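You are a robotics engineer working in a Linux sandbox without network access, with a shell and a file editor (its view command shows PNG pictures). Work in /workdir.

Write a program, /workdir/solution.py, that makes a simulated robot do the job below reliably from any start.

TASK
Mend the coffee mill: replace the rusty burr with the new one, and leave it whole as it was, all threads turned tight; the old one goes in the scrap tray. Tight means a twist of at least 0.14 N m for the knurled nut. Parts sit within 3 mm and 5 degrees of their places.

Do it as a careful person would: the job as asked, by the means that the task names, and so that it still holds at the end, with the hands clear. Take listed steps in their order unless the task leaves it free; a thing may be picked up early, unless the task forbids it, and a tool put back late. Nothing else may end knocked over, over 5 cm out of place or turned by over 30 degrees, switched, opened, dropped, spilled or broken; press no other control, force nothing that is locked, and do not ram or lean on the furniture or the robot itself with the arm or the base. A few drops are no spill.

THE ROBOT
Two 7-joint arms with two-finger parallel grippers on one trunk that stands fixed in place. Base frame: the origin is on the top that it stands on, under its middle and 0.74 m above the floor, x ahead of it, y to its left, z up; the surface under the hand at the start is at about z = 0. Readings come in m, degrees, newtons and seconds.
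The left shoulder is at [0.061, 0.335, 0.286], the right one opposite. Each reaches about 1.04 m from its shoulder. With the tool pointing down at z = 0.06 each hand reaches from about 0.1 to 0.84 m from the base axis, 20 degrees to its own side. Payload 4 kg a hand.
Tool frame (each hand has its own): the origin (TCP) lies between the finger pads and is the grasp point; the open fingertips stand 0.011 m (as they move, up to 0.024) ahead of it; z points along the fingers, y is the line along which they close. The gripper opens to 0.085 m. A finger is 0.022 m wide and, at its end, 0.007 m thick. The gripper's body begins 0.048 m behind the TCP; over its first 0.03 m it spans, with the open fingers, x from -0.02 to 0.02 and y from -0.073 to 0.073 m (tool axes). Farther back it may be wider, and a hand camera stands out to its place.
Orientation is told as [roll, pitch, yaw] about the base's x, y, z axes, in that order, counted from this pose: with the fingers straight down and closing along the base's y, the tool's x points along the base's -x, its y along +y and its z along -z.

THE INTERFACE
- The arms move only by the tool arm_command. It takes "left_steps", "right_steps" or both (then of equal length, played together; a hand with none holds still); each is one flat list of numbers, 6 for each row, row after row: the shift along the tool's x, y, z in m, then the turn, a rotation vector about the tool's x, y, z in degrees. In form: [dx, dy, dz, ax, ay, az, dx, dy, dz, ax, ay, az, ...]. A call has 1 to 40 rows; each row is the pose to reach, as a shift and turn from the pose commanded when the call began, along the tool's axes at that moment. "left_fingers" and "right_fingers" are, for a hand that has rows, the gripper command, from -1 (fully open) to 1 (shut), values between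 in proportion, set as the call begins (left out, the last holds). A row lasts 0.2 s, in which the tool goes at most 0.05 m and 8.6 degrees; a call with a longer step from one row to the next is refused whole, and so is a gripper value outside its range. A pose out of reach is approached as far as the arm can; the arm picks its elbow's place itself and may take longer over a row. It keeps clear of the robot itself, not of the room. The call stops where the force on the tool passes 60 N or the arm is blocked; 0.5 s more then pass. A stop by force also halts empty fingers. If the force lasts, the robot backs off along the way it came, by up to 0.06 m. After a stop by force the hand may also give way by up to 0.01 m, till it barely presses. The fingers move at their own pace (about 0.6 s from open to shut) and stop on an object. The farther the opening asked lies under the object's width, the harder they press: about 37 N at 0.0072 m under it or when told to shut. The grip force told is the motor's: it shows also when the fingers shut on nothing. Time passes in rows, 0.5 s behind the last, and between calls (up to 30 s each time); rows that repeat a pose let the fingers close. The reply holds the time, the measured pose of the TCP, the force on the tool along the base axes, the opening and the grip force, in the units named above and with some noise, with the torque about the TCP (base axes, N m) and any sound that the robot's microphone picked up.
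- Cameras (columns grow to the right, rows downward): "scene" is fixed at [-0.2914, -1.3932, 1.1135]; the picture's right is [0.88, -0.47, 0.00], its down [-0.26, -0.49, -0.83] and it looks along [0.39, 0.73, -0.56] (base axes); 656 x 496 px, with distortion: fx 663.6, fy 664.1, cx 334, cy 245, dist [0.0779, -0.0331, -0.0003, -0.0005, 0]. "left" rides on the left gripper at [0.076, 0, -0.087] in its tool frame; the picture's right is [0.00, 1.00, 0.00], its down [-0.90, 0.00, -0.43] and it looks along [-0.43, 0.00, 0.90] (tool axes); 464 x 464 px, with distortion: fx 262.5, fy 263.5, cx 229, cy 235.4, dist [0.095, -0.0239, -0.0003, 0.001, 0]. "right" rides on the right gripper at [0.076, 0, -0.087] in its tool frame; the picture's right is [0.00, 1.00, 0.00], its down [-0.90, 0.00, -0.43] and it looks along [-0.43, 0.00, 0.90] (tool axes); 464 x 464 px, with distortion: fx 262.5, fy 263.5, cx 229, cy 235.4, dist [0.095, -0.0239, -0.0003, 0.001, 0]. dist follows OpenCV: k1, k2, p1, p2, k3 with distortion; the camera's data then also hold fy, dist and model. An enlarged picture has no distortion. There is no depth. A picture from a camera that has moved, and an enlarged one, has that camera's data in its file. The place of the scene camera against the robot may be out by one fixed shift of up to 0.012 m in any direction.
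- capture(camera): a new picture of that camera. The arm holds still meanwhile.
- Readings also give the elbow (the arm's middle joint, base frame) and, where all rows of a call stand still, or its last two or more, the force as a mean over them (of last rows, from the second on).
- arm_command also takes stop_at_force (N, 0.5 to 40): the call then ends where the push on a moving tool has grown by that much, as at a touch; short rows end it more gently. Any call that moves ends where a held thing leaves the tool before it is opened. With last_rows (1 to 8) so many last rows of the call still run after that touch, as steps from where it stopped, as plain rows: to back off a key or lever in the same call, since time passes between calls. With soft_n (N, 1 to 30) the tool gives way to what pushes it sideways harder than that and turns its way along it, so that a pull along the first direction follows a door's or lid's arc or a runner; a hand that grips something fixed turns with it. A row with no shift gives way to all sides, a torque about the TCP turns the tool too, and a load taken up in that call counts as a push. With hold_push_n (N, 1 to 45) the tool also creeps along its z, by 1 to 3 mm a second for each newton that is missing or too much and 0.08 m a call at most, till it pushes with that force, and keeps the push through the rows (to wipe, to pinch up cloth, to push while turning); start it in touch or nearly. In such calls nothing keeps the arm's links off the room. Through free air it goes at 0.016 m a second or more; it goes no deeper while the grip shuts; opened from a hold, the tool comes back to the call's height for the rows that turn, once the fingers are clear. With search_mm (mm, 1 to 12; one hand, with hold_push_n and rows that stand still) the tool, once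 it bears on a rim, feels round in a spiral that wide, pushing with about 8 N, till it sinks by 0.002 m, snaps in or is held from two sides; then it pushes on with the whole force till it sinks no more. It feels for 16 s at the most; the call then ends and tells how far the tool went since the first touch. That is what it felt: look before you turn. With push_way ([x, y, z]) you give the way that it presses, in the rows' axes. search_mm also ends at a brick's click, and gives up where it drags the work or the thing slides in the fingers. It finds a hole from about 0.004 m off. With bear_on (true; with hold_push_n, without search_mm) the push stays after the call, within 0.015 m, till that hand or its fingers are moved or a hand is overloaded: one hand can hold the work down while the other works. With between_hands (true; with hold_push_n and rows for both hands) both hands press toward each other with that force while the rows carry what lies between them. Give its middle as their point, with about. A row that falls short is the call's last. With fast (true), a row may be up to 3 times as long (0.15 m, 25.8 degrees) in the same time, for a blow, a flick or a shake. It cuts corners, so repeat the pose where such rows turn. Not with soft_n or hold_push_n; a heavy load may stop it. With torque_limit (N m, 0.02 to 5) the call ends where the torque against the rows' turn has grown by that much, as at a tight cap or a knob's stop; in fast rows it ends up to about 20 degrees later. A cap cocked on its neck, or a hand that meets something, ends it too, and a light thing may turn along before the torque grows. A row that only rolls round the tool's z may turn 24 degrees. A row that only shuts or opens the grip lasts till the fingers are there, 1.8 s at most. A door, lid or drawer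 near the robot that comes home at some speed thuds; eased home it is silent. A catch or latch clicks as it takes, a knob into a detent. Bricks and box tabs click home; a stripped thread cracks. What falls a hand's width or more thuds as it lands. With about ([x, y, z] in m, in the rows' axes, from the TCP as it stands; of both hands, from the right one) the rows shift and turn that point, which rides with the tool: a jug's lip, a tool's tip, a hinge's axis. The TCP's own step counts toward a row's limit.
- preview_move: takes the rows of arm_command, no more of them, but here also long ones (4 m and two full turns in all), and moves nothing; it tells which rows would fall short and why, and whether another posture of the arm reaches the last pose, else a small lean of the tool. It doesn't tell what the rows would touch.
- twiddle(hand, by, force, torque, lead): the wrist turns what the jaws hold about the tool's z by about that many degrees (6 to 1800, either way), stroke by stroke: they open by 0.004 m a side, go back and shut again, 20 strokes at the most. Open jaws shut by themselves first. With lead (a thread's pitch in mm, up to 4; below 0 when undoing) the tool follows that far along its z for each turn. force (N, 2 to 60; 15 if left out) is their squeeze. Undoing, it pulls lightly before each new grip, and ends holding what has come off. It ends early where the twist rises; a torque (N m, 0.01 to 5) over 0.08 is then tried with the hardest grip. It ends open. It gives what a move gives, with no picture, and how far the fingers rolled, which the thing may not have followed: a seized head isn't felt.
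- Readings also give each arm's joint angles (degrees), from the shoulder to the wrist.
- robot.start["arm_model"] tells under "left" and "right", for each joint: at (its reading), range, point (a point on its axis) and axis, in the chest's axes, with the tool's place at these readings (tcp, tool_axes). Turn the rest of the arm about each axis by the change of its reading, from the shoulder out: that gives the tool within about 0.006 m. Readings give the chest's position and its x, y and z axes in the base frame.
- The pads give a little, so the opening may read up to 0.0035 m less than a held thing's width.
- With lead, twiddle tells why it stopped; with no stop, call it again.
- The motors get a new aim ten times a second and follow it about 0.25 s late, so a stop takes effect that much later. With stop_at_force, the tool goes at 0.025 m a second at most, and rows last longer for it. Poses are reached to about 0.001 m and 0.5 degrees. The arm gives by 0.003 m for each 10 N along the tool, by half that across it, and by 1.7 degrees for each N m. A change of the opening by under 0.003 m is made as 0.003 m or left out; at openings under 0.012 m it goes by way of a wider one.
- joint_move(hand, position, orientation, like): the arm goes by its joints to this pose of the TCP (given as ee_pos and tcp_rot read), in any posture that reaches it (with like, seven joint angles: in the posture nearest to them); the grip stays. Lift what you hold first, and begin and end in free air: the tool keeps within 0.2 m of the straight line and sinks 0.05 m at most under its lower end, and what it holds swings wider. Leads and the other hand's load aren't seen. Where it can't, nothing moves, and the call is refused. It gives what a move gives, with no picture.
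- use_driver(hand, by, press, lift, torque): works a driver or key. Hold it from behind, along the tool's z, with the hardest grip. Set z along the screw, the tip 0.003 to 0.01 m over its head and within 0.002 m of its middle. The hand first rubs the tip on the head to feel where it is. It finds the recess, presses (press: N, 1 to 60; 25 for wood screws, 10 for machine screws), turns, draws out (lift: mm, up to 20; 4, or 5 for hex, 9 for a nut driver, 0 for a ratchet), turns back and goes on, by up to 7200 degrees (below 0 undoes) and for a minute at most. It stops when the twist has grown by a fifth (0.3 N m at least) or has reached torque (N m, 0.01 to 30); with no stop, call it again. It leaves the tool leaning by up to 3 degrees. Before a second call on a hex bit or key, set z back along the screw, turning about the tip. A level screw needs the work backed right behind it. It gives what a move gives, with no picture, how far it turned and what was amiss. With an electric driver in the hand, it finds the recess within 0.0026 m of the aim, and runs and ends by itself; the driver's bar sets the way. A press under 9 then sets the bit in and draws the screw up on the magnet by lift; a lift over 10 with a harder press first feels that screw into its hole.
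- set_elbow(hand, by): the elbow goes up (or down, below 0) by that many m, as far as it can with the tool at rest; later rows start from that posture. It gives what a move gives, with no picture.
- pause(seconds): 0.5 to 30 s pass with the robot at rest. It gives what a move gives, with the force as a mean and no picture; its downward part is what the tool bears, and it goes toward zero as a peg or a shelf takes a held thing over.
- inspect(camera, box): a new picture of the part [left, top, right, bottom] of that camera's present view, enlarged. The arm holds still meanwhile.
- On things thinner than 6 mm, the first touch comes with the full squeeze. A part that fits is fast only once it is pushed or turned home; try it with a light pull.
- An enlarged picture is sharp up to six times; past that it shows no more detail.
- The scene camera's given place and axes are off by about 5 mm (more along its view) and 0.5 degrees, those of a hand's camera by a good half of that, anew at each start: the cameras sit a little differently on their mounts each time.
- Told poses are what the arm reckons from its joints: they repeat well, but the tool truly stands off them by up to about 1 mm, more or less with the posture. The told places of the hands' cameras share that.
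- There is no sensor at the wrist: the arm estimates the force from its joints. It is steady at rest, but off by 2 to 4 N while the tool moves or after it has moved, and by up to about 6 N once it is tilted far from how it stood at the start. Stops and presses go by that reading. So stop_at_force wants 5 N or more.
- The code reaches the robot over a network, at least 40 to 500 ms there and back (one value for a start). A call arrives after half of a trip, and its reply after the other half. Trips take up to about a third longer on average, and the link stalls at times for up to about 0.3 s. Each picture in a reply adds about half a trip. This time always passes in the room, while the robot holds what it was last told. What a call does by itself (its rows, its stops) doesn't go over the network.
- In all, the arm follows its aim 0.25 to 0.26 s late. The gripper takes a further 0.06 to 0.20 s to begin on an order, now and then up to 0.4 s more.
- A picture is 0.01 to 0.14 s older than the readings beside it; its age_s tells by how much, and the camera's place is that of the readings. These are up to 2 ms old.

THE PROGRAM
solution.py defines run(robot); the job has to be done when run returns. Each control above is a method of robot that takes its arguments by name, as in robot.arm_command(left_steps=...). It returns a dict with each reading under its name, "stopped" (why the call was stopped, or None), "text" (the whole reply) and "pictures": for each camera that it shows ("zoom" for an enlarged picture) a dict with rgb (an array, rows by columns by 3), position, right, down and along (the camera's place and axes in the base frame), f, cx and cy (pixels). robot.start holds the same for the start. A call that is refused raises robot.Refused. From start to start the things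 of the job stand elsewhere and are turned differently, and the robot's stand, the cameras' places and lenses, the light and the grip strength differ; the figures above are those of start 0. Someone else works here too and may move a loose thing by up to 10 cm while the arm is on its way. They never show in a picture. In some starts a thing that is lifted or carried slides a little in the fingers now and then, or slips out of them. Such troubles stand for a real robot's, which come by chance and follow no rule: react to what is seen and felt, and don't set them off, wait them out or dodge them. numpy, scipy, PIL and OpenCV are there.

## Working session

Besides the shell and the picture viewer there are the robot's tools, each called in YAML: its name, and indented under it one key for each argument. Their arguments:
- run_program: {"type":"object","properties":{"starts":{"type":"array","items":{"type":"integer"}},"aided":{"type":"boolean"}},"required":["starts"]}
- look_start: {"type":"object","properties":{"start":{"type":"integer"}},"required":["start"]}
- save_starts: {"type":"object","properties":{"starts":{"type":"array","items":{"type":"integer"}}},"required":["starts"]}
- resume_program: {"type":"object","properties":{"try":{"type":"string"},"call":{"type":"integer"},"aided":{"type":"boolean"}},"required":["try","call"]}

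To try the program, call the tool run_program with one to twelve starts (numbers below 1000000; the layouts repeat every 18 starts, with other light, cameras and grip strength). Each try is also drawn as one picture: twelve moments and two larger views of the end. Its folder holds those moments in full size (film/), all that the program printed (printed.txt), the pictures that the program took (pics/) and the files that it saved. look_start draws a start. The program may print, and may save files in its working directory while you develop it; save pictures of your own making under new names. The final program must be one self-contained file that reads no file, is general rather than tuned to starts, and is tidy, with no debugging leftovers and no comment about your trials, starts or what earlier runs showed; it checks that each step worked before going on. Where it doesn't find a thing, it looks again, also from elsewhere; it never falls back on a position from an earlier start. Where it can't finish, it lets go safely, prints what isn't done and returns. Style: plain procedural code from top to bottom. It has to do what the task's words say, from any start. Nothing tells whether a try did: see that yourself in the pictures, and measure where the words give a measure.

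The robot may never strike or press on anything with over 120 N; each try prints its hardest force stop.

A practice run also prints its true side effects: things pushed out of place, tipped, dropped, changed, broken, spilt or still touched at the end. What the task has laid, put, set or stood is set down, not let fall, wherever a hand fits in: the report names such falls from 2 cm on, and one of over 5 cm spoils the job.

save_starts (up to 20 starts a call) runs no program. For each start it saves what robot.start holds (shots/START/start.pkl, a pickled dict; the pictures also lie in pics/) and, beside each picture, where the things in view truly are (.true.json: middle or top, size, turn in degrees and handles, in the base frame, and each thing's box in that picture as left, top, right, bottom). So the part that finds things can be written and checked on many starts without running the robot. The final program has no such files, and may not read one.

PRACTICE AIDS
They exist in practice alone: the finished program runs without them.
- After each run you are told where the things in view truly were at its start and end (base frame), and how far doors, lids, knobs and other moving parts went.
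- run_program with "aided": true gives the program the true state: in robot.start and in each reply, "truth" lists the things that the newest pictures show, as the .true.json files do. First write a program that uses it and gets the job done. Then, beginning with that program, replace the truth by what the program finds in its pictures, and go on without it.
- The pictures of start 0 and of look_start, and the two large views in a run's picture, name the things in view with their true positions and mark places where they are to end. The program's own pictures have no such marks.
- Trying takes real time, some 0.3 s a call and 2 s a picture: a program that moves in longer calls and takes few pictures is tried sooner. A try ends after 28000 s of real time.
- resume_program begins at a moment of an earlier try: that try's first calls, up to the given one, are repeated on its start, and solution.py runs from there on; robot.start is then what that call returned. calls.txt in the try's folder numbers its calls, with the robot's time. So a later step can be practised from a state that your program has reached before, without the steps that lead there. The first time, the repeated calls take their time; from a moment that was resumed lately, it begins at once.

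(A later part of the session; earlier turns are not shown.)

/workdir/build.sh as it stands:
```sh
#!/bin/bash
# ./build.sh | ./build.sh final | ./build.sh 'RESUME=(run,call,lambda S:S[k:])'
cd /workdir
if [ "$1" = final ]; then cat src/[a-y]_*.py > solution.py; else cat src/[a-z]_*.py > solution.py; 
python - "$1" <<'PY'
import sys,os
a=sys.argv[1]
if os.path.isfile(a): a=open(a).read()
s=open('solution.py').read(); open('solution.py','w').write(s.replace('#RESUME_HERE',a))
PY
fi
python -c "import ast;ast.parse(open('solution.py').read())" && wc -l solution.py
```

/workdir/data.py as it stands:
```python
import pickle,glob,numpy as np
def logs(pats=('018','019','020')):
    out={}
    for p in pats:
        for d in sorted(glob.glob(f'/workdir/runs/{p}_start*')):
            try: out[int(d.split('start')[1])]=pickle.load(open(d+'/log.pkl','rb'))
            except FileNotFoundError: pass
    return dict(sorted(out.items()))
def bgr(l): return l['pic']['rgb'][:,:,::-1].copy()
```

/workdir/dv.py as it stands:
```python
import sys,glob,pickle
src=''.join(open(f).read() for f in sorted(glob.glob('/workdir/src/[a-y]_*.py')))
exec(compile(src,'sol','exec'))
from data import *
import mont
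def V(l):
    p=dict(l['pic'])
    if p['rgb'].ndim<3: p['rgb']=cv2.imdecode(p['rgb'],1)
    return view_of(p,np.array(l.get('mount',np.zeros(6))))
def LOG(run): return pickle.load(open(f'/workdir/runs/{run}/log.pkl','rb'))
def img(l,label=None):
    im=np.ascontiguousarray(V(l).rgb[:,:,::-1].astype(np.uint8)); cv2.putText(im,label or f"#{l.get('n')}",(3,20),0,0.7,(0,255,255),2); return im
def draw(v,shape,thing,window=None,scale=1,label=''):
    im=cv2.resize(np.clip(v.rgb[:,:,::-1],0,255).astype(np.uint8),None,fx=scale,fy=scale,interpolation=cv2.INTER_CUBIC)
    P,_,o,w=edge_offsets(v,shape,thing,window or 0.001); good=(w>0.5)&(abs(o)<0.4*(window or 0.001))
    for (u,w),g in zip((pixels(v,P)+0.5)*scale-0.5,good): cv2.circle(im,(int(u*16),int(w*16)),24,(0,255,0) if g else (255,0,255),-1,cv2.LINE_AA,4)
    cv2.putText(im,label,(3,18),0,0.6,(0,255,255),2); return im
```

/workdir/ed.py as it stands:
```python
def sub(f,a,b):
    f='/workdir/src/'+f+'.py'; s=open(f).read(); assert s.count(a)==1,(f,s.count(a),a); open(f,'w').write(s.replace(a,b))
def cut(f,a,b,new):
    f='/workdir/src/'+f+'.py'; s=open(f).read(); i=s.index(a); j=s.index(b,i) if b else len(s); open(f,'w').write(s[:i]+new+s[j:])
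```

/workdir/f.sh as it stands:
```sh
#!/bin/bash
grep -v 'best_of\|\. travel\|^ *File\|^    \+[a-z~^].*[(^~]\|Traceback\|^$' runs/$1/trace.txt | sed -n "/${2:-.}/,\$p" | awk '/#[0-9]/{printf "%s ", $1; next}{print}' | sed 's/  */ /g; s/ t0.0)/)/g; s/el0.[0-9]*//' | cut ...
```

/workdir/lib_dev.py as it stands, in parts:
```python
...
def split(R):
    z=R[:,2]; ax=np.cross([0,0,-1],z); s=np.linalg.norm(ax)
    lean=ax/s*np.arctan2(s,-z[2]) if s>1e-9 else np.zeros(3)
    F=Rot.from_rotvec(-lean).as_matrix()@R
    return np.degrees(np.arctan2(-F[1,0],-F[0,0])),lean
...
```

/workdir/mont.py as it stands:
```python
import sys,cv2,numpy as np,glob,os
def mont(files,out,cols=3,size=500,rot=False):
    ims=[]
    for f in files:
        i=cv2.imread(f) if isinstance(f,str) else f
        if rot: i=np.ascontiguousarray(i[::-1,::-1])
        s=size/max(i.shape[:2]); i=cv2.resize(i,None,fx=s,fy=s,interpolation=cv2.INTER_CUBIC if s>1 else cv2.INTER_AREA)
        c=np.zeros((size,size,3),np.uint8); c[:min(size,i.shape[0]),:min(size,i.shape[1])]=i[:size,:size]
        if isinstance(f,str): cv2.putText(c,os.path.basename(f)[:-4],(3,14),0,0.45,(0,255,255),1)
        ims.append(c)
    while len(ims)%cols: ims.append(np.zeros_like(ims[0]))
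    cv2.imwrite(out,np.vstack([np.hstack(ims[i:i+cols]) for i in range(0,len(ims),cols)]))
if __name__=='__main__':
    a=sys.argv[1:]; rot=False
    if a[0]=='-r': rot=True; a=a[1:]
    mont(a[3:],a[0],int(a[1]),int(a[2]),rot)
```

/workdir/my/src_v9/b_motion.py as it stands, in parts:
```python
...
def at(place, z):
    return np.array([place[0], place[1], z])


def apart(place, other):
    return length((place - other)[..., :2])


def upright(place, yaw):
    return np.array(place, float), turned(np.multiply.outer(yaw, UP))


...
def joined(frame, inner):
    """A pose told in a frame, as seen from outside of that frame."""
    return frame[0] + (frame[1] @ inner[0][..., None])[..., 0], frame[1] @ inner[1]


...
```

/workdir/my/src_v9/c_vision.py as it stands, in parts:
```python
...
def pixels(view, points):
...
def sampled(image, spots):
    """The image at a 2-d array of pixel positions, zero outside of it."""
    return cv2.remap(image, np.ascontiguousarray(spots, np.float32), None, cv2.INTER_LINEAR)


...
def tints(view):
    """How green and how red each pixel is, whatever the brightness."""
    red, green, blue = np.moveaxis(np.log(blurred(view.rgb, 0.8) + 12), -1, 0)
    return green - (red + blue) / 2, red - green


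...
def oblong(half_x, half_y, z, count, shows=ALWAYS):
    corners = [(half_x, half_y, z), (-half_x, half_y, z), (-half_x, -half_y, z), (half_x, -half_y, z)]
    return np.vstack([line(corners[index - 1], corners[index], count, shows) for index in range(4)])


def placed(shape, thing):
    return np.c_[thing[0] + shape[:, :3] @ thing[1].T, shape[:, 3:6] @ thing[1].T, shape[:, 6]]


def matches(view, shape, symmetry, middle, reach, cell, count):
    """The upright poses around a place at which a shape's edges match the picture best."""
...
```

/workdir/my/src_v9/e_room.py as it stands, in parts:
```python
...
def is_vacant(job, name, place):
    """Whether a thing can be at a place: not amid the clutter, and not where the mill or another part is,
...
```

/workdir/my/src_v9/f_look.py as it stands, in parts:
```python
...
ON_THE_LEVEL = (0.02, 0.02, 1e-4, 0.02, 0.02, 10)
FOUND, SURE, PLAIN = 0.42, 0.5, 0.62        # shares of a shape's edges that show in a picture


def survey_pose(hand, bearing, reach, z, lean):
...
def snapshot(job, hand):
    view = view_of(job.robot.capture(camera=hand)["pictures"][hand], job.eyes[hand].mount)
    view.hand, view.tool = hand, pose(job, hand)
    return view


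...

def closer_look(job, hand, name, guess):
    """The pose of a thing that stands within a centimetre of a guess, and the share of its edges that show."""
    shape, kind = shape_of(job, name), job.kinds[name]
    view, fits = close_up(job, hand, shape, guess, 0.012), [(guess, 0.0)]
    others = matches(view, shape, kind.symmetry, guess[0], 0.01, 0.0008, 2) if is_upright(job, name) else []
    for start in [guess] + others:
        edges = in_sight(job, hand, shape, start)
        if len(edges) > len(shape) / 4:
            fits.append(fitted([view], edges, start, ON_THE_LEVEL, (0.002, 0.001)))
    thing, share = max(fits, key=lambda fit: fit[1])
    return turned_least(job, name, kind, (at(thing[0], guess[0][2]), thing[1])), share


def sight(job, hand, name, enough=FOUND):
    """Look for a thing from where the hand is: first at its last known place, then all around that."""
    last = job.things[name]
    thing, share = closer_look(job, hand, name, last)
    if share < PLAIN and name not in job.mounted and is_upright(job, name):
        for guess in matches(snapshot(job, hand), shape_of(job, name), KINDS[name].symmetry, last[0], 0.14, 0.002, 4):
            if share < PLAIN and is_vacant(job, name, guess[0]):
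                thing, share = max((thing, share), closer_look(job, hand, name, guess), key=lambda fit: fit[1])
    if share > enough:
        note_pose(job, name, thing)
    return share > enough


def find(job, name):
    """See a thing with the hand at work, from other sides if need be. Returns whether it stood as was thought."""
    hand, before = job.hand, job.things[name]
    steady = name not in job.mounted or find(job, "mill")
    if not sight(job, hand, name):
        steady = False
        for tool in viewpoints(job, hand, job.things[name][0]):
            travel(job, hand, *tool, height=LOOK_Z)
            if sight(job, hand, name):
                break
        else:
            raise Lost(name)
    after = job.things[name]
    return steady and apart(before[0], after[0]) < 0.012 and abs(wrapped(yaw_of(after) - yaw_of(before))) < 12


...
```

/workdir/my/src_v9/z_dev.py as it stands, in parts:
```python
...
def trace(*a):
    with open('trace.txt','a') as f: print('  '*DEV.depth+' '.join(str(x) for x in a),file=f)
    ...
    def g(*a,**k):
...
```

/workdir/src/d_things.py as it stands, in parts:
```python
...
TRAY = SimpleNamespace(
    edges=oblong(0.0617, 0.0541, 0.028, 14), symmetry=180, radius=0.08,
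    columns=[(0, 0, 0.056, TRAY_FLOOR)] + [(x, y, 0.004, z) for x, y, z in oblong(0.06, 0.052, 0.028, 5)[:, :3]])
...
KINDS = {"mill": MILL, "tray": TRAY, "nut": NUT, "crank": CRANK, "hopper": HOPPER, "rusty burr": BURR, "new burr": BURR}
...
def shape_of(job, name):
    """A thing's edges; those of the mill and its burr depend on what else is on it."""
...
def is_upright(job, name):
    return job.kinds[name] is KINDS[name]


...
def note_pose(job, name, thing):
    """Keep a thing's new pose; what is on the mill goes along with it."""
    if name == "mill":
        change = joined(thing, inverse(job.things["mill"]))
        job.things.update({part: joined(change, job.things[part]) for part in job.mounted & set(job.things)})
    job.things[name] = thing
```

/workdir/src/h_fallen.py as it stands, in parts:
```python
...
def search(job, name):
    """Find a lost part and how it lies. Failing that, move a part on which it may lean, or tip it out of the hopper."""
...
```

run_program:
  starts: [82,83,84,85,86,87,88,89,90,91,92,93]
  aided: true

```text
start 82: the program ran to its end; ended at 711 s after 487 calls; force stops 0; side effects: none; picture: runs/070_start82/film.png
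truly, at the start (base frame, m): coffee mill middle [0.243, -0.079, 0.103], turned -32.0 degrees; grounds drawer middle [0.234, -0.095, 0.044], turned -32.0 degrees; new burr middle [0.22, 0.124, 0.041], turned -139.0 degrees; copper hopper middle [0.243, -0.079, 0.144], turned -32.0 degrees; mill crank middle [0.281, -0.103, 0.201], turned -32.0 degrees; knurled nut middle [0.243, -0.079, 0.205], turned -32.0 degrees; rusty burr middle [0.244, -0.079, 0.154], turned -32.0 degrees; leaflet middle [0.579, -0.168, 0.133], turned -95.0 degrees; stoneware weight middle [0.345, 0.253, 0.013], turned -90.0 degrees
truly, at the end (base frame, m): coffee mill middle [0.244, -0.079, 0.103], turned -32.0 degrees; grounds drawer middle [0.234, -0.094, 0.044], turned -32.0 degrees; new burr middle [0.244, -0.079, 0.154], turned -119.0 degrees; copper hopper middle [0.244, -0.079, 0.144], turned -28.0 degrees; mill crank middle [0.281, -0.101, 0.201], turned -30.0 degrees; knurled nut middle [0.244, -0.079, 0.205], turned 114.0 degrees; rusty burr middle [0.789, -0.129, 0.045], turned -28.0 degrees
The mill is mended; its nut took a twist of 0.48 N m.

start 83: the program ran to its end; ended at 920 s after 496 calls; force stops 0; side effects: none; picture: runs/070_start83/film.png
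truly, at the start (base frame, m): coffee mill middle [0.643, 0.433, 0.103], turned 144.0 degrees; grounds drawer middle [0.654, 0.447, 0.044], turned 144.0 degrees; new burr middle [0.812, 0.235, 0.041], turned -164.0 degrees; copper hopper middle [0.643, 0.433, 0.144], turned 144.0 degrees; mill crank middle [0.608, 0.459, 0.201], turned 144.0 degrees; knurled nut middle [0.643, 0.433, 0.205], turned 144.0 degrees; rusty burr middle [0.643, 0.433, 0.154], turned 144.0 degrees; handmill scrap top [0.233, 0.064, 0.004], turned -145.0 degrees; leaflet middle [0.32, 0.353, 0.133], turned 140.0 degrees; scrap tray middle [0.233, 0.064, 0.014], turned -145.0 degrees; orange t-shirt middle [0.512, -0.168, 0.036], its own corners (two of the hem, then the upper outer ends) [[0.459, -0.227, 0.005], [0.505, -0.171, 0.005], [0.616, -0.203, 0.005], [0.419, -0.153, 0.005]], the middle of its top edge [0.588, -0.125, 0.009], 20% lying open; enamel basin middle [0.516, -0.177, 0.04], turned -45.0 degrees
truly, at the end (base frame, m): coffee mill middle [0.643, 0.433, 0.103], turned 144.0 degrees; grounds drawer middle [0.654, 0.447, 0.044], turned 144.0 degrees; new burr middle [0.644, 0.433, 0.154], turned -125.0 degrees; copper hopper middle [0.643, 0.434, 0.144], turned 140.0 degrees; mill crank middle [0.609, 0.459, 0.201], turned 143.0 degrees; knurled nut middle [0.643, 0.433, 0.205], turned 24.0 degrees; rusty burr middle [0.233, 0.064, 0.045], turned 138.0 degrees; handmill scrap top [0.233, 0.064, 0.004], turned -145.0 degrees
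The crank is not in the fingers; looking for it.
  from [586 242  99] call 244
  search crank 0 [651 247   0]  | true 651,245 z[-0.004, 0.03] y50.0 t82
  from [602 142  14] call 285
  search crank up [591 103   0]  | true 585,144 z[0.0, 0.038] y98.0 t0
The mill is mended; its nut took a twist of 0.48 N m.

start 84: the program ran to its end; ended at 653 s after 394 calls; force stops 0; side effects: none; picture: runs/070_start84/film.png
truly, at the start (base frame, m): coffee mill middle [0.503, -0.3, 0.103], turned 94.0 degrees; grounds drawer middle [0.521, -0.299, 0.044], turned 94.0 degrees; new burr middle [0.173, -0.227, 0.041], turned 99.0 degrees; copper hopper middle [0.503, -0.3, 0.144], turned 94.0 degrees; mill crank middle [0.501, -0.257, 0.201], turned 94.0 degrees; knurled nut middle [0.503, -0.3, 0.205], turned 94.0 degrees; rusty burr middle [0.503, -0.3, 0.154], turned 94.0 degrees; handmill scrap top [0.028, 0.156, 0.004], turned 125.0 degrees; leaflet middle [0.361, 0.021, 0.133], turned 42.0 degrees
truly, at the end (base frame, m): coffee mill middle [0.504, -0.3, 0.103], turned 94.0 degrees; grounds drawer middle [0.521, -0.299, 0.044], turned 94.0 degrees; new burr middle [0.173, -0.227, 0.041], turned 99.0 degrees; copper hopper middle [0.351, -0.22, 0.031], turned 47.0 degrees; mill crank middle [0.331, -0.42, 0.019], turned 80.0 degrees; knurled nut middle [0.53, -0.119, 0.009], turned -16.0 degrees; rusty burr middle [0.63, -0.16, 0.041], turned 97.0 degrees; handmill scrap top [0.028, 0.156, 0.004], turned 125.0 degrees
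Could not put the rusty burr in the scrap tray: the rusty burr does not go into the tray.
Could not put the rusty burr in the scrap tray: all tries have failed.
Could not put the rusty burr in the scrap tray: all tries have failed.
Not done: put the rusty burr in the scrap tray; put on the new burr; put on the hopper; put on the crank; put on the nut and turn it tight; check the mill.

start 85: the program ran to its end; ended at 612 s after 408 calls; force stops 0; side effects: none; picture: runs/070_start85/film.png
truly, at the start (base frame, m): coffee mill middle [0.228, -0.067, 0.103], turned -92.0 degrees; grounds drawer middle [0.21, -0.066, 0.044], turned -92.0 degrees; new burr middle [0.281, 0.076, 0.041], turned 91.0 degrees; copper hopper middle [0.228, -0.067, 0.144], turned -92.0 degrees; mill crank middle [0.226, -0.111, 0.201], turned -92.0 degrees; knurled nut middle [0.228, -0.067, 0.205], turned -92.0 degrees; rusty burr middle [0.228, -0.067, 0.154], turned -92.0 degrees; handmill scrap top [0.79, -0.13, 0.004], turned -10.0 degrees; stoneware weight middle [0.345, 0.253, 0.013], turned -90.0 degrees; leaflet middle [0.47, -0.254, 0.133], turned -82.0 degrees; press grid middle [0.36, 0.34, 0.016], turned -90.0 degrees; screw lid middle [0.255, 0.325, 0.022], turned -90.0 degrees
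truly, at the end (base frame, m): coffee mill middle [0.228, -0.067, 0.103], turned -92.0 degrees; grounds drawer middle [0.21, -0.066, 0.044], turned -92.0 degrees; new burr middle [0.228, -0.067, 0.154], turned 90.0 degrees; copper hopper middle [0.229, -0.067, 0.144], turned -91.0 degrees; mill crank middle [0.227, -0.111, 0.201], turned -92.0 degrees; knurled nut middle [0.228, -0.067, 0.205], turned 124.0 degrees
The mill is mended; its nut took a twist of 0.48 N m.

start 86: the program ran to its end; ended at 852 s after 446 calls; force stops 0; side effects: none; picture: runs/070_start86/film.png
truly, at the start (base frame, m): coffee mill middle [0.428, 0.258, 0.103], turned -141.0 degrees; grounds drawer middle [0.416, 0.272, 0.044], turned -141.0 degrees; new burr middle [0.623, 0.195, 0.041], turned -164.0 degrees; copper hopper middle [0.428, 0.258, 0.144], turned -141.0 degrees; mill crank middle [0.393, 0.231, 0.201], turned -141.0 degrees; knurled nut middle [0.428, 0.258, 0.205], turned -141.0 degrees; rusty burr middle [0.428, 0.258, 0.154], turned -141.0 degrees; handmill scrap top [0.32, -0.34, 0.004], turned -100.0 degrees; leaflet middle [0.304, -0.142, 0.133], turned 179.0 degrees; stoneware weight middle [0.703, 0.105, 0.013], turned 180.0 degrees
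truly, at the end (base frame, m): coffee mill middle [0.428, 0.259, 0.103], turned -141.0 degrees; grounds drawer middle [0.416, 0.273, 0.044], turned -141.0 degrees; new burr middle [0.428, 0.259, 0.154], turned -139.0 degrees; copper hopper middle [0.427, 0.259, 0.144], turned -143.0 degrees; mill crank middle [0.394, 0.232, 0.201], turned -141.0 degrees; knurled nut middle [0.428, 0.259, 0.205], turned -16.0 degrees; rusty burr middle [0.32, -0.34, 0.045], turned -163.0 degrees; handmill scrap top [0.32, -0.34, 0.004], turned -100.0 degrees
The hopper is not in the fingers; looking for it.
  from [492  61  79] call 211
  search hopper up [556  67   0]  | true 556,69 z[0.0, 0.063] y-143.0 t0
The mill is mended; its nut took a twist of 0.31 N m.

start 87: the program ran to its end; ended at 619 s after 421 calls; force stops 0; side effects: none; picture: runs/070_start87/film.png
truly, at the start (base frame, m): coffee mill middle [0.167, -0.009, 0.103], turned -126.0 degrees; grounds drawer middle [0.153, 0.001, 0.044], turned -126.0 degrees; new burr middle [0.324, 0.116, 0.041], turned -56.0 degrees; copper hopper middle [0.167, -0.009, 0.144], turned -126.0 degrees; mill crank middle [0.142, -0.045, 0.201], turned -126.0 degrees; knurled nut middle [0.167, -0.009, 0.205], turned -126.0 degrees; rusty burr middle [0.167, -0.009, 0.154], turned -126.0 degrees; handmill scrap top [0.79, -0.03, 0.004], turned -10.0 degrees; leaflet middle [0.44, -0.211, 0.133], turned -88.0 degrees
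truly, at the end (base frame, m): coffee mill middle [0.167, -0.009, 0.103], turned -126.0 degrees; grounds drawer middle [0.153, 0.001, 0.044], turned -126.0 degrees; new burr middle [0.167, -0.009, 0.154], turned -34.0 degrees; copper hopper middle [0.168, -0.01, 0.144], turned -122.0 degrees; mill crank middle [0.142, -0.045, 0.201], turned -126.0 degrees; knurled nut middle [0.167, -0.009, 0.205], turned 70.0 degrees; rusty burr middle [0.79, -0.031, 0.045], turned -118.0 degrees; handmill scrap top [0.79, -0.03, 0.004], turned -10.0 degrees
The mill is mended; its nut took a twist of 0.36 N m.

start 88: the program ran to its end; ended at 687 s after 446 calls; force stops 0; side effects: none; picture: runs/070_start88/film.png
truly, at the start (base frame, m): coffee mill middle [0.136, -0.145, 0.103], turned -56.0 degrees; new burr middle [0.325, -0.099, 0.041], turned -65.0 degrees; copper hopper middle [0.136, -0.145, 0.144], turned -56.0 degrees; mill crank middle [0.161, -0.182, 0.201], turned -56.0 degrees; knurled nut middle [0.136, -0.145, 0.205], turned -56.0 degrees; rusty burr middle [0.136, -0.145, 0.154], turned -56.0 degrees; handmill scrap top [0.79, -0.23, 0.004], turned -10.0 degrees; leaflet middle [0.537, -0.294, 0.133], turned -76.0 degrees
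truly, at the end (base frame, m): coffee mill middle [0.137, -0.145, 0.103], turned -56.0 degrees; grounds drawer middle [0.122, -0.155, 0.044], turned -56.0 degrees; new burr middle [0.137, -0.145, 0.154], turned -145.0 degrees; copper hopper middle [0.136, -0.145, 0.144], turned -54.0 degrees; mill crank middle [0.161, -0.181, 0.201], turned -57.0 degrees; knurled nut middle [0.137, -0.145, 0.205], turned -173.0 degrees; rusty burr middle [0.789, -0.23, 0.045], turned -3.0 degrees; handmill scrap top [0.79, -0.23, 0.004], turned -10.0 degrees
The mill is mended; its nut took a twist of 0.40 N m.

start 89: the program ran to its end; ended at 716 s after 470 calls; force stops 0; side effects: none; picture: runs/070_start89/film.png
truly, at the start (base frame, m): coffee mill middle [0.2, 0.031, 0.103], turned -106.0 degrees; grounds drawer middle [0.183, 0.036, 0.044], turned -106.0 degrees; new burr middle [0.36, 0.103, 0.041], turned -166.0 degrees; copper hopper middle [0.2, 0.031, 0.144], turned -106.0 degrees; mill crank middle [0.188, -0.011, 0.201], turned -106.0 degrees; knurled nut middle [0.2, 0.031, 0.205], turned -106.0 degrees; rusty burr middle [0.2, 0.031, 0.154], turned -106.0 degrees; handmill scrap top [0.79, -0.03, 0.004], turned -10.0 degrees; leaflet middle [0.499, -0.175, 0.133], turned -90.0 degrees; stoneware weight middle [0.345, 0.353, 0.013], turned -90.0 degrees
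truly, at the end (base frame, m): coffee mill middle [0.2, 0.032, 0.103], turned -106.0 degrees; grounds drawer middle [0.183, 0.037, 0.044], turned -106.0 degrees; new burr middle [0.2, 0.032, 0.154], turned 167.0 degrees; copper hopper middle [0.201, 0.033, 0.144], turned -103.0 degrees; mill crank middle [0.189, -0.01, 0.201], turned -105.0 degrees; knurled nut middle [0.2, 0.032, 0.205], turned 50.0 degrees
The mill is mended; its nut took a twist of 0.48 N m.

start 90: the program ran to its end; ended at 717 s after 404 calls; force stops 0; side effects: none; picture: runs/070_start90/film.png
truly, at the start (base frame, m): coffee mill middle [0.306, -0.003, 0.103], turned -112.0 degrees; grounds drawer middle [0.289, 0.004, 0.044], turned -112.0 degrees; new burr middle [0.2, 0.155, 0.041], turned -74.0 degrees; copper hopper middle [0.306, -0.003, 0.144], turned -112.0 degrees; mill crank middle [0.29, -0.043, 0.201], turned -112.0 degrees; knurled nut middle [0.306, -0.003, 0.205], turned -112.0 degrees; rusty burr middle [0.306, -0.003, 0.154], turned -112.0 degrees; handmill scrap top [0.79, -0.13, 0.004], turned -10.0 degrees; leaflet middle [0.537, -0.244, 0.133], turned -85.0 degrees; stoneware weight middle [0.345, 0.253, 0.013], turned -90.0 degrees; screw lid middle [0.255, 0.325, 0.022], turned -90.0 degrees; press grid middle [0.36, 0.34, 0.016], turned -90.0 degrees; jar of red cabbage middle [0.295, 0.46, 0.07], turned -90.0 degrees
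truly, at the end (base frame, m): coffee mill middle [0.306, -0.002, 0.103], turned -112.0 degrees; grounds drawer middle [0.289, 0.004, 0.044], turned -112.0 degrees; new burr middle [0.306, -0.002, 0.154], turned -111.0 degrees; copper hopper middle [0.305, -0.002, 0.144], turned -112.0 degrees; mill crank middle [0.289, -0.042, 0.201], turned -112.0 degrees; knurled nut middle [0.306, -0.002, 0.205], turned 112.0 degrees
The mill is mended; its nut took a twist of 0.40 N m.

start 91: the program ran to its end; ended at 779 s after 439 calls; force stops 0; side effects: none; picture: runs/070_start91/film.png
truly, at the start (base frame, m): coffee mill middle [0.311, 0.001, 0.103], turned -82.0 degrees; grounds drawer middle [0.293, -0.001, 0.044], turned -82.0 degrees; new burr middle [0.24, 0.166, 0.041], turned 53.0 degrees; copper hopper middle [0.311, 0.001, 0.144], turned -82.0 degrees; mill crank middle [0.317, -0.042, 0.201], turned -82.0 degrees; knurled nut middle [0.311, 0.001, 0.205], turned -82.0 degrees; rusty burr middle [0.311, 0.001, 0.154], turned -82.0 degrees; handmill scrap top [0.79, -0.13, 0.004], turned -10.0 degrees; leaflet middle [0.564, -0.208, 0.133], turned -100.0 degrees
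truly, at the end (base frame, m): coffee mill middle [0.311, 0.001, 0.103], turned -82.0 degrees; grounds drawer middle [0.293, -0.001, 0.044], turned -82.0 degrees; new burr middle [0.311, 0.001, 0.154], turned 10.0 degrees; copper hopper middle [0.311, 0.001, 0.144], turned -79.0 degrees; mill crank middle [0.318, -0.042, 0.201], turned -82.0 degrees; knurled nut middle [0.311, 0.001, 0.205], turned -175.0 degrees; rusty burr middle [0.791, -0.13, 0.045], turned -82.0 degrees; handmill scrap top [0.79, -0.13, 0.004], turned -10.0 degrees
The hopper is not in the fingers; looking for it.
  from [311   3 218] call 142
  search hopper up [311   1 112]  | true 311,2 z[0.113, 0.176] y-80.0 t0
The mill is mended; its nut took a twist of 0.51 N m.

start 92: the program ran to its end; ended at 760 s after 475 calls; force stops 0; side effects: none; picture: runs/070_start92/film.png
truly, at the start (base frame, m): coffee mill middle [0.145, 0.098, 0.103], turned -79.0 degrees; grounds drawer middle [0.127, 0.095, 0.044], turned -79.0 degrees; new burr middle [0.312, 0.032, 0.041], turned 2.0 degrees; copper hopper middle [0.145, 0.098, 0.144], turned -79.0 degrees; mill crank middle [0.154, 0.055, 0.201], turned -79.0 degrees; knurled nut middle [0.145, 0.098, 0.205], turned -79.0 degrees; rusty burr middle [0.145, 0.098, 0.154], turned -79.0 degrees; handmill scrap top [0.79, -0.03, 0.004], turned -10.0 degrees; leaflet middle [0.491, -0.152, 0.133], turned -96.0 degrees
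truly, at the end (base frame, m): coffee mill middle [0.145, 0.098, 0.103], turned -79.0 degrees; grounds drawer middle [0.127, 0.095, 0.044], turned -79.0 degrees; new burr middle [0.144, 0.099, 0.154], turned 13.0 degrees; copper hopper middle [0.144, 0.099, 0.144], turned -75.0 degrees; mill crank middle [0.153, 0.056, 0.201], turned -79.0 degrees; knurled nut middle [0.145, 0.098, 0.205], turned 146.0 degrees
The mill is mended; its nut took a twist of 0.34 N m.

start 93: the program ran to its end; ended at 754 s after 403 calls; force stops 0; side effects: none; picture: runs/070_start93/film.png
truly, at the start (base frame, m): coffee mill middle [0.272, -0.058, 0.103], turned -58.0 degrees; grounds drawer middle [0.257, -0.068, 0.044], turned -58.0 degrees; new burr middle [0.18, 0.166, 0.041], turned 15.0 degrees; copper hopper middle [0.272, -0.058, 0.144], turned -58.0 degrees; mill crank middle [0.296, -0.095, 0.201], turned -58.0 degrees; knurled nut middle [0.272, -0.058, 0.205], turned -58.0 degrees; rusty burr middle [0.272, -0.058, 0.154], turned -58.0 degrees; leaflet middle [0.529, -0.084, 0.133], turned -94.0 degrees
truly, at the end (base frame, m): coffee mill middle [0.272, -0.058, 0.103], turned -58.0 degrees; grounds drawer middle [0.257, -0.068, 0.044], turned -58.0 degrees; new burr middle [0.272, -0.058, 0.154], turned 34.0 degrees; copper hopper middle [0.272, -0.058, 0.144], turned -56.0 degrees; mill crank middle [0.296, -0.095, 0.201], turned -57.0 degrees; knurled nut middle [0.272, -0.058, 0.205], turned 166.0 degrees
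The mill is mended; its nut took a twist of 0.58 N m.
```

```bash
cd /workdir; grep STATE runs/070_start84/trace.txt | tr '\n' ' '; echo; grep -v '#[0-9]' runs/070_start84/trace.txt | sed -n '/> scrap_rusty/,$p' | grep -v "closer_look \[[a-z]* mill\|File\|Traceback\|^    \+[a-z~^]" | sed 's/  */ /g; s/ t0.0)/)/g; s/el0.[0-9]*//' | cut -c1-210 | head -44
```

```text
STATE 0 ('find_things', ()) STATE 58 ('take_off', ('nut',)) STATE 125 ('take_off', ('crank',)) STATE 153 ('take_off', ('hopper',)) STATE 174 ('scrap_rusty_burr', ()) STATE 204 ('park', ()) STATE 216 ('scrap_rusty_burr', ()) STATE 234 ('scrap_rusty_burr', ()) STATE 253 ('scrap_rusty_burr', ()) STATE 272 ('scrap_rusty_burr', ()) STATE 291 ('scrap_rusty_burr', ()) STATE 310 ('scrap_rusty_burr', ()) STATE 329 ('scrap_rusty_burr', ()) STATE 348 ('scrap_rusty_burr', ()) STATE 367 ('scrap_rusty_burr', ()) 
> scrap_rusty_burr []
 > grasp [rusty burr [arr arr]]
 . travel [right [0.504, -0.299, 0.34] arr] -> None t=357.5 r T(503.8,-298.5,340.5 y-157 l16.1) F[-0.5, 2.6, 2.2] o0.0229 g0.0  
 . closer_look [right rusty burr P(503.6,-299.8,113.0 y92.5)] -> [P(503.0,-300.2,113.0 y89.9) 0.6552] | true 504,-300 z[0.113, 0.195] y93.0 t0
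 . closer_look [right rusty burr P(504.1,-299.8,113.0 y89.9)] -> [P(503.0,-300.1,113.0 y91.0) 0.5523] | true 504,-300 z[0.113, 0.195] y93.0 t0
 . lower [T(503.0,-300.1,178.0 y-159 l20.0)] -> -0.0009 t=364.8 r T(503.1,-299.1,177.1 y-159 l20.2) F[0.5, 0.6, 2.0] o0.0368 g0.0  
 < grasp -> None t=366.1 r T(503.2,-299.5,177.4 y-159 l20.2) F[0.7, -0.4, 2.1] o0.0177 g40.3  
 . check_hold [] -> True | true 503,-300 z[0.231, 0.313] y88.0 t0
 . carry [P(28.1,155.7,44.0 y74.7)] -> True t=377.6 r T(29.0,157.0,109.7 y-175 l19.9) F[0.6, 2.1, -2.0] o0.0177 g39.7  
 . closer_look [right tray P(28.1,155.7,0.0 y-55.3)] -> [P(27.8,155.9,0.0 y-55.1) 0.5833] | true 28,156 zNone y125.0 tNone
 . closer_look [right tray P(30.1,155.7,0.0 y124.6)] -> [P(39.5,154.3,0.0 y-144.8) 0.5671] | true 28,156 zNone y125.0 tNone
 . closer_look [right tray P(-61.9,83.7,0.0 y40.8)] -> [P(-62.0,94.3,0.0 y-51.0) 0.6115] | true 28,156 zNone y125.0 tNone
 . closer_look [right tray P(-43.9,61.7,0.0 y36.2)] -> [P(-45.2,60.5,0.0 y-143.7) 0.3626] | true 28,156 zNone y125.0 tNone
 . closer_look [right tray P(-59.9,97.7,0.0 y126.8)] -> [P(-62.6,93.8,0.0 y-51.0) 0.5929] | true 28,156 zNone y125.0 tNone
 . carry [P(-62.0,94.3,44.0 y79.0)] -> True t=382.1 r T(-62.1,93.7,110.3 y-171 l19.8) F[0.2, 1.3, -2.1] o0.0177 g39.7  
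 . closer_look [right tray P(-62.0,94.3,0.0 y-51.0)] -> [P(-64.8,85.8,0.0 y34.5) 0.4419] | true 28,156 zNone y125.0 tNone
 . closer_look [right tray P(-56.0,74.3,0.0 y36.2)] -> [P(-56.9,74.0,0.0 y34.6) 0.4551] | true 28,156 zNone y125.0 tNone
 . closer_look [right tray P(30.0,154.3,0.0 y124.6)] -> [P(28.4,154.5,0.0 y-55.5) 0.3571] | true 28,156 zNone y125.0 tNone
 . closer_look [right tray P(-122.0,14.3,0.0 y178.9)] -> [P(-120.0,12.6,0.0 y-0.0) 0.6105] | true 28,156 zNone y125.0 tNone
 . carry [P(-120.0,12.6,44.0 y110.0)] -> False t=386.0 r T(-70.8,71.7,107.0 y-164 l19.5) F[0.7, 2.2, -2.3] o0.0177 g39.6  
 . carry [P(-120.0,12.6,44.0 y110.0)] -> False t=387.2 r T(-70.8,72.0,106.9 y-164 l19.5) F[0.7, 2.3, -2.2] o0.0177 g39.8  
 . carry [P(-120.0,12.6,44.0 y110.0)] -> False t=388.4 r T(-70.8,72.0,106.9 y-164 l19.5) F[0.6, 2.3, -2.2] o0.0177 g40.4  
 ! scrap_rusty_burr Unfinished('the rusty burr does not go into the tray')
STATE 204 ('park', ())
> park []
 . carry [P(450.0,-140.0,40.0 y100.0)] -> True t=396.8 r T(450.8,-139.6,103.5 y-150 l20.0) F[-0.9, 1.8, -0.2] o0.0177 g39.8  
 . check_hold [] -> True | true 452,-139 z[0.035, 0.118] y97.0 t1
 . lower [T(449.2,-140.9,65.3 y-150 l19.6)] -> 0.0040 t=402.2 r T(449.4,-140.3,69.3 y-150 l20.0) F[1.3, 1.6, -1.6] o0.0177 g39.8  
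 . release [0.0000] -> None t=405.0 r T(470.8,-127.7,139.9 y-150 l19.9) F[-0.1, 1.1, -1.8] o0.0371 g0.0  
 . closer_look [right rusty burr P(449.7,-139.5,0.0 y99.7)] -> [P(450.1,-139.2,0.0 y99.3) 0.6773] | true 451,-139 z[0.0, 0.082] y97.0 t0
< park -> None t=405.0 r T(470.8,-127.7,139.9 y-150 l19.9) F[-0.1, 1.1, -1.8] o0.0371 g0.0  
. travel [right [0.17, -0.741, 0.48] arr] -> None t=415.0 r T(168.8,-740.3,480.1 y105 l19.9) F[0.6, 0.2, -0.2] o0.0551 g0.0  
STATE 216 ('scrap_rusty_burr', ())
> scrap_rusty_burr []
 > take_off [rusty burr]
 > grasp [rusty burr]
 . travel [right [0.45, -0.139, 0.34] arr] -> None t=421.6 r T(449.9,-139.0,340.0 y-131 l0.2) F[0.6, 0.6, -0.5] o0.0551 g0.0  
 . closer_look [right rusty burr P(450.1,-139.2,0.0 y99.3)] -> [P(450.0,-139.3,0.0 y98.5) 0.8576] | true 451,-139 z[0.0, 0.082] y97.0 t0
 . closer_look [right rusty burr P(450.0,-139.3,0.0 y98.5)] -> [P(450.4,-138.7,0.0 y97.8) 0.7925] | true 451,-139 z[0.0, 0.082] y97.0 t0
 . lower [T(450.4,-138.7,65.0 y-132 l0.0)] -> 0.0001 t=428.3 r T(451.1,-138.3,65.1 y-132 l0.4) F[0.0, 1.6, 0.8] o0.0371 g0.0  
 < grasp -> None t=429.6 r T(451.1,-138.4,64.8 y-132 l0.3) F[0.8, 1.1, 0.2] o0.0188 g40.0  
 . check_hold [] -> True | true 450,-139 z[0.04, 0.122] y97.0 t0
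 > park []
 . carry [P(630.0,-160.0,40.0 y100.0)] -> True t=434.6 r T(630.0,-159.6,104.8 y-130 l0.1) F[-1.7, 2.6, -2.5] o0.0188 g40.3  
```

View /workdir/runs/070_start84/film.png

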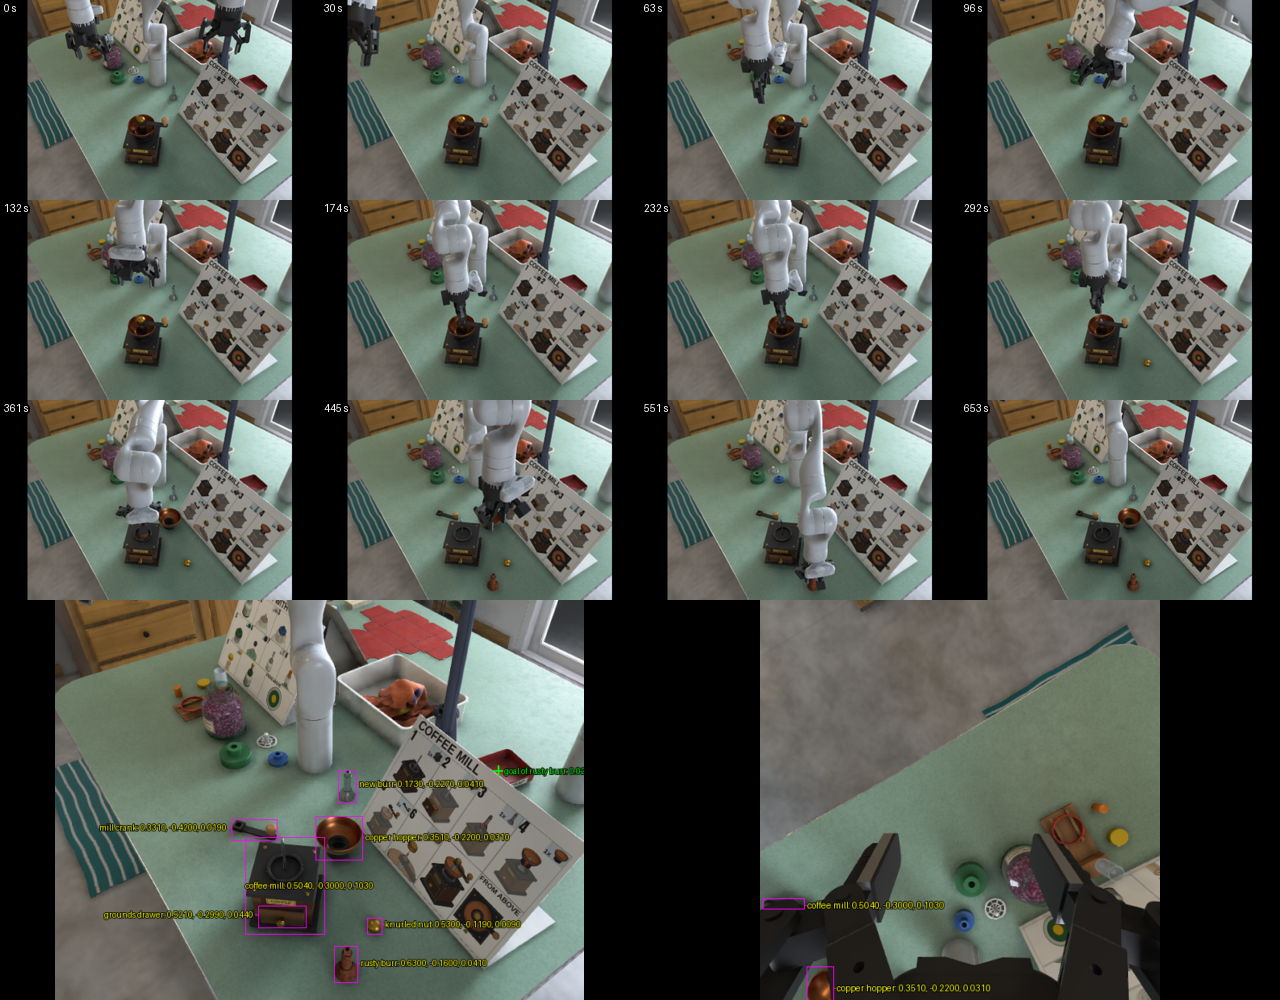

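```bash
cd /workdir && cat > t31.py <<'E'
from dv import *
L=LOG('070_start84')
ls=[l for l in L if l['held']=='rusty burr' and l['tag'] and l['tag'][-1]=='tray']
print([(l['n'],l['call']) for l in ls])
P=[upright((0.0278,0.1559,0),-55.1),None,upright((0.0395,0.1543,0),-144.8),upright((-0.062,0.0943,0),-51)]
ims=[draw(V(l),TRAY.edges,p or P[0],label=str(l['n'])) for l,p in zip(ls,P)]
mont.mont(ims,'my/a.png',4,330)
# redness of the floor for true and false trays over many runs
floor=oblong(0.035,0.03,0.015,3)[:,:3]
out=[]
for d in sorted(glob.glob('runs/0[57][018]_start*/log.pkl')):
    run=d.split('/')[1]
    for l in LOG(run):
        t=l['truth'].get('handmill scrap')
        if l['tag'] and l['tag'][-1]=='tray' and l['call']=='inspect' and t and 'tray' in l['things'] and apart(l['things']['tray'][0],np.array(t['top']))<0.01:
            v=V(l); pts=joined(upright(at(t['top'],0),t['yaw']),(floor,np.eye(3)))[0]; sp=pixels(v,pts)
            r=sampled(tints(v)[1],sp[None])[0]
            if (sp>0).all() and (sp<len(v.rgb)).all(): out.append((np.percentile(r,70),np.median(r),run,l['n'],l['held']))
out.sort(); print(len(out)); [print(np.round(o[0],2),np.round(o[1],2),*o[2:]) for o in out[:8]]; print(np.percentile([o[0] for o in out],[25,50,75]))
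E
python t31.py
```

```text
[(69, 'inspect'), (70, 'capture'), (71, 'inspect'), (72, 'inspect'), (73, 'inspect'), (74, 'inspect'), (75, 'inspect'), (76, 'capture'), (77, 'inspect'), (78, 'inspect'), (79, 'inspect')]
21
0.75 0.51 070_start87 62 rusty burr
0.82 0.77 070_start91 64 rusty burr
0.82 0.72 070_start85 52 rusty burr
0.83 0.8 058_start61 20 None
0.84 0.8 070_start88 20 None
0.85 0.83 058_start62 182 rusty burr
0.85 0.81 070_start83 20 None
0.85 0.77 070_start90 54 rusty burr
[0.8500452  0.86584508 0.88456571]
```

View /workdir/my/a.png

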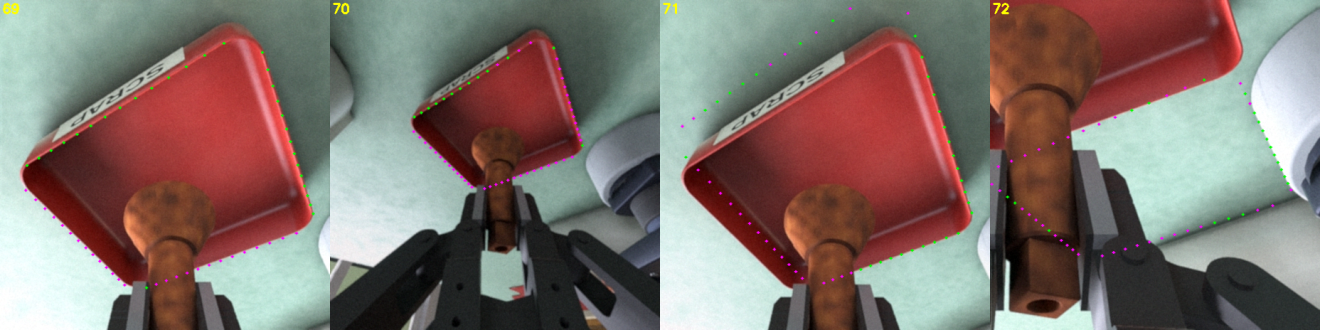

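```bash
cd /workdir && python - <<'E'
from ed import *
sub('f_look','''def closer_look(job, hand, name, guess):''','''def shows_red(view, tray):
    """Whether the floor of a tray at this pose shows red."""
    floor = placed(oblong(0.035, 0.03, 0.015, 3), tray)[None, :, :3]
    return np.percentile(sampled(tints(view)[1], pixels(view, floor)), 70) > 0.3


def closer_look(job, hand, name, guess):''')
sub('f_look','''        if len(edges) > len(shape) / 4:
''','''        if len(edges) > len(shape) / 4 and (name != "tray" or shows_red(view, start)):
''')
cut('f_look','def sight(','def find(job','''def sight(job, hand, name, enough=FOUND):
    """Look for a thing from where the hand is: first at its last known place, then all around that.
    The farther off a match lies, the better it has to be."""
    last = job.things[name]
    thing, share = closer_look(job, hand, name, last)
    if share < PLAIN and name not in job.mounted and is_upright(job, name):
        for guess in matches(snapshot(job, hand), shape_of(job, name), KINDS[name].symmetry, last[0], 0.14, 0.002, 4):
            if share < PLAIN and is_vacant(job, name, guess[0]):
                other, its_share = closer_look(job, hand, name, guess)
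                its_share -= DOUBT_PER_METRE * apart(other[0], last[0])
                thing, share = max((thing, share), (other, its_share), key=lambda fit: fit[1])
    if share > enough:
        note_pose(job, name, thing)
    return share > enough


''')
sub('f_look',"FOUND, SURE, PLAIN = 0.42, 0.5, 0.62        # shares of a shape's edges that show in a picture\n","FOUND, SURE, PLAIN = 0.42, 0.5, 0.62        # shares of a shape's edges that show in a picture\nDOUBT_PER_METRE = 1.0\n")
E
cat > t32.py <<'E'
import re,glob,collections,numpy as np
good=collections.defaultdict(list); bad=collections.defaultdict(list)
for f in sorted(glob.glob('runs/0[4-7][0-9]_start*/trace.txt')):
    if int(f[5:8])<49: continue
    for x in open(f):
        m=re.search(r'closer_look \[\w+ ([a-z ]+) P\(([-\d.]+),([-\d.]+).*-> \[P\(([-\d.]+),([-\d.]+),([-\d.]+) y([-\d.]+).*\) ([\d.]+)\].*true (-?\d+),(-?\d+)',x)
        if not m or m[1]=='crank': continue
        d=np.hypot(float(m[4])-int(m[9]),float(m[5])-int(m[10]))
        (good if d<4 else bad if d>15 else collections.defaultdict(list))[m[1]].append((float(m[8]),f[5:16],round(d)))
for k in good:
    print(k,len(good[k]),'true pct',np.percentile([g[0] for g in good[k]],[0,1,5,25,50]).round(2),'false top',sorted(bad[k])[::-1][:5])
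E
python t32.py
```

```text
new burr 175 true pct [0.34 0.7  0.77 0.82 0.85] false top [(0.4304, '049_start44', 370), (0.396, '049_start44', 383), (0.3781, '049_start44', 369), (0.3693, '049_start44', 384), (0.3323, '049_start44', 366)]
tray 71 true pct [0.36 0.49 0.68 0.76 0.86] false top [(0.6115, '070_start84', 109), (0.6105, '070_start84', 206), (0.5929, '070_start84', 110), (0.4551, '070_start84', 118), (0.4419, '070_start84', 116)]
mill 986 true pct [0.37 0.5  0.54 0.6  0.67] false top [(0.4882, '058_start63', 30), (0.4522, '057_start59', 16), (0.4315, '058_start65', 191), (0.4313, '049_start43', 153), (0.4194, '058_start65', 192)]
nut 256 true pct [0.37 0.43 0.58 0.77 0.84] false top [(0.4557, '055_start57', 45), (0.4347, '055_start57', 50), (0.3961, '070_start86', 118), (0.382, '070_start92', 154), (0.3181, '068_start74', 131)]
hopper 278 true pct [0.51 0.54 0.59 0.7  0.77] false top [(0.244, '049_start38', 121), (0.1742, '068_start74', 120), (0.1725, '058_start67', 91), (0.1636, '049_start38', 176), (0.1367, '058_start67', 145)]
rusty burr 152 true pct [0.26 0.41 0.59 0.74 0.79] false top [(0.2131, '063_start67', 124), (0.181, '063_start67', 115), (0.1634, '063_start67', 97), (0.1476, '063_start67', 136), (0.1117, '063_start67', 117)]
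```

```bash
cd /workdir && rm -rf my/src_v10 && cp -r src my/src_v10 && ./build.sh 'RESUME=("runs/070_start84",174); UNTIL=lambda job: "rusty burr" in job.done'
```

```text
1897 solution.py
```

resume_program:
  try: "070_start84"
  call: 174
  aided: true

```text
start 84: the program ran to its end; ended at 389 s after 28 calls; force stops 0; side effects: none; picture: runs/071_start84/film.png
truly, at the start (base frame, m): coffee mill middle [0.503, -0.3, 0.103], turned 94.0 degrees; grounds drawer middle [0.521, -0.299, 0.044], turned 94.0 degrees; new burr middle [0.173, -0.227, 0.041], turned 99.0 degrees; copper hopper middle [0.503, -0.3, 0.144], turned 94.0 degrees; mill crank middle [0.501, -0.257, 0.201], turned 94.0 degrees; knurled nut middle [0.503, -0.3, 0.205], turned 94.0 degrees; rusty burr middle [0.503, -0.3, 0.154], turned 94.0 degrees; handmill scrap top [0.028, 0.156, 0.004], turned 125.0 degrees; leaflet middle [0.361, 0.021, 0.133], turned 42.0 degrees
truly, at the end (base frame, m): coffee mill middle [0.504, -0.3, 0.103], turned 94.0 degrees; grounds drawer middle [0.521, -0.299, 0.044], turned 94.0 degrees; new burr middle [0.173, -0.227, 0.041], turned 99.0 degrees; copper hopper middle [0.351, -0.22, 0.031], turned 47.0 degrees; mill crank middle [0.331, -0.42, 0.019], turned 80.0 degrees; knurled nut middle [0.53, -0.119, 0.009], turned -16.0 degrees; rusty burr middle [0.027, 0.156, 0.045], turned 72.0 degrees; handmill scrap top [0.028, 0.156, 0.004], turned 125.0 degrees; scrap tray middle [0.028, 0.156, 0.014], turned 125.0 degrees; leaflet middle [0.361, 0.021, 0.133], turned 42.0 degrees; orange t-shirt middle [-0.203, -0.123, 0.036], its own corners (two of the hem, then the upper outer ends) [[-0.263, -0.07, 0.005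], [-0.206, -0.116, 0.005], [-0.238, -0.227, 0.005], [-0.188, -0.03, 0.005]], the middle of its top edge [-0.16, -0.199, 0.009], 20% lying open; enamel basin middle [-0.212, -0.127, 0.04], turned -135.0 degrees
```

```bash
cd /workdir && grep -h "closer_look.*tray" runs/071_start84/trace.txt | sed 's/  */ /g' | cut -c1-150; ./build.sh
```

```text
 . closer_look [right tray P(28.1,155.7,0.0 y-55.3 t0.0)] -> [P(27.8,155.5,0.0 y-55.1 t0.0) 0.5625] | true 28,156 zNone y125.0 tNone
 . closer_look [right tray P(30.1,155.7,0.0 y124.6 t0.0)] -> [P(30.0,155.8,0.0 y-56.3 t0.0) 0.5632] | true 28,156 zNone y125.0 tNone
 . closer_look [right tray P(-55.9,75.7,0.0 y34.0 t0.0)] -> [P(-55.9,75.7,0.0 y34.0 t0.0) 0.0000] | true 28,156 zNone y125.0 tNone
 . closer_look [right tray P(-59.9,95.7,0.0 y126.8 t0.0)] -> [P(-59.9,95.7,0.0 y-53.2 t0.0) 0.0000] | true 28,156 zNone y125.0 tNone
 . closer_look [right tray P(-43.9,61.7,0.0 y36.2 t0.0)] -> [P(-43.9,61.7,0.0 y-143.8 t0.0) 0.0000] | true 28,156 zNone y125.0 tNone
1897 solution.py
```

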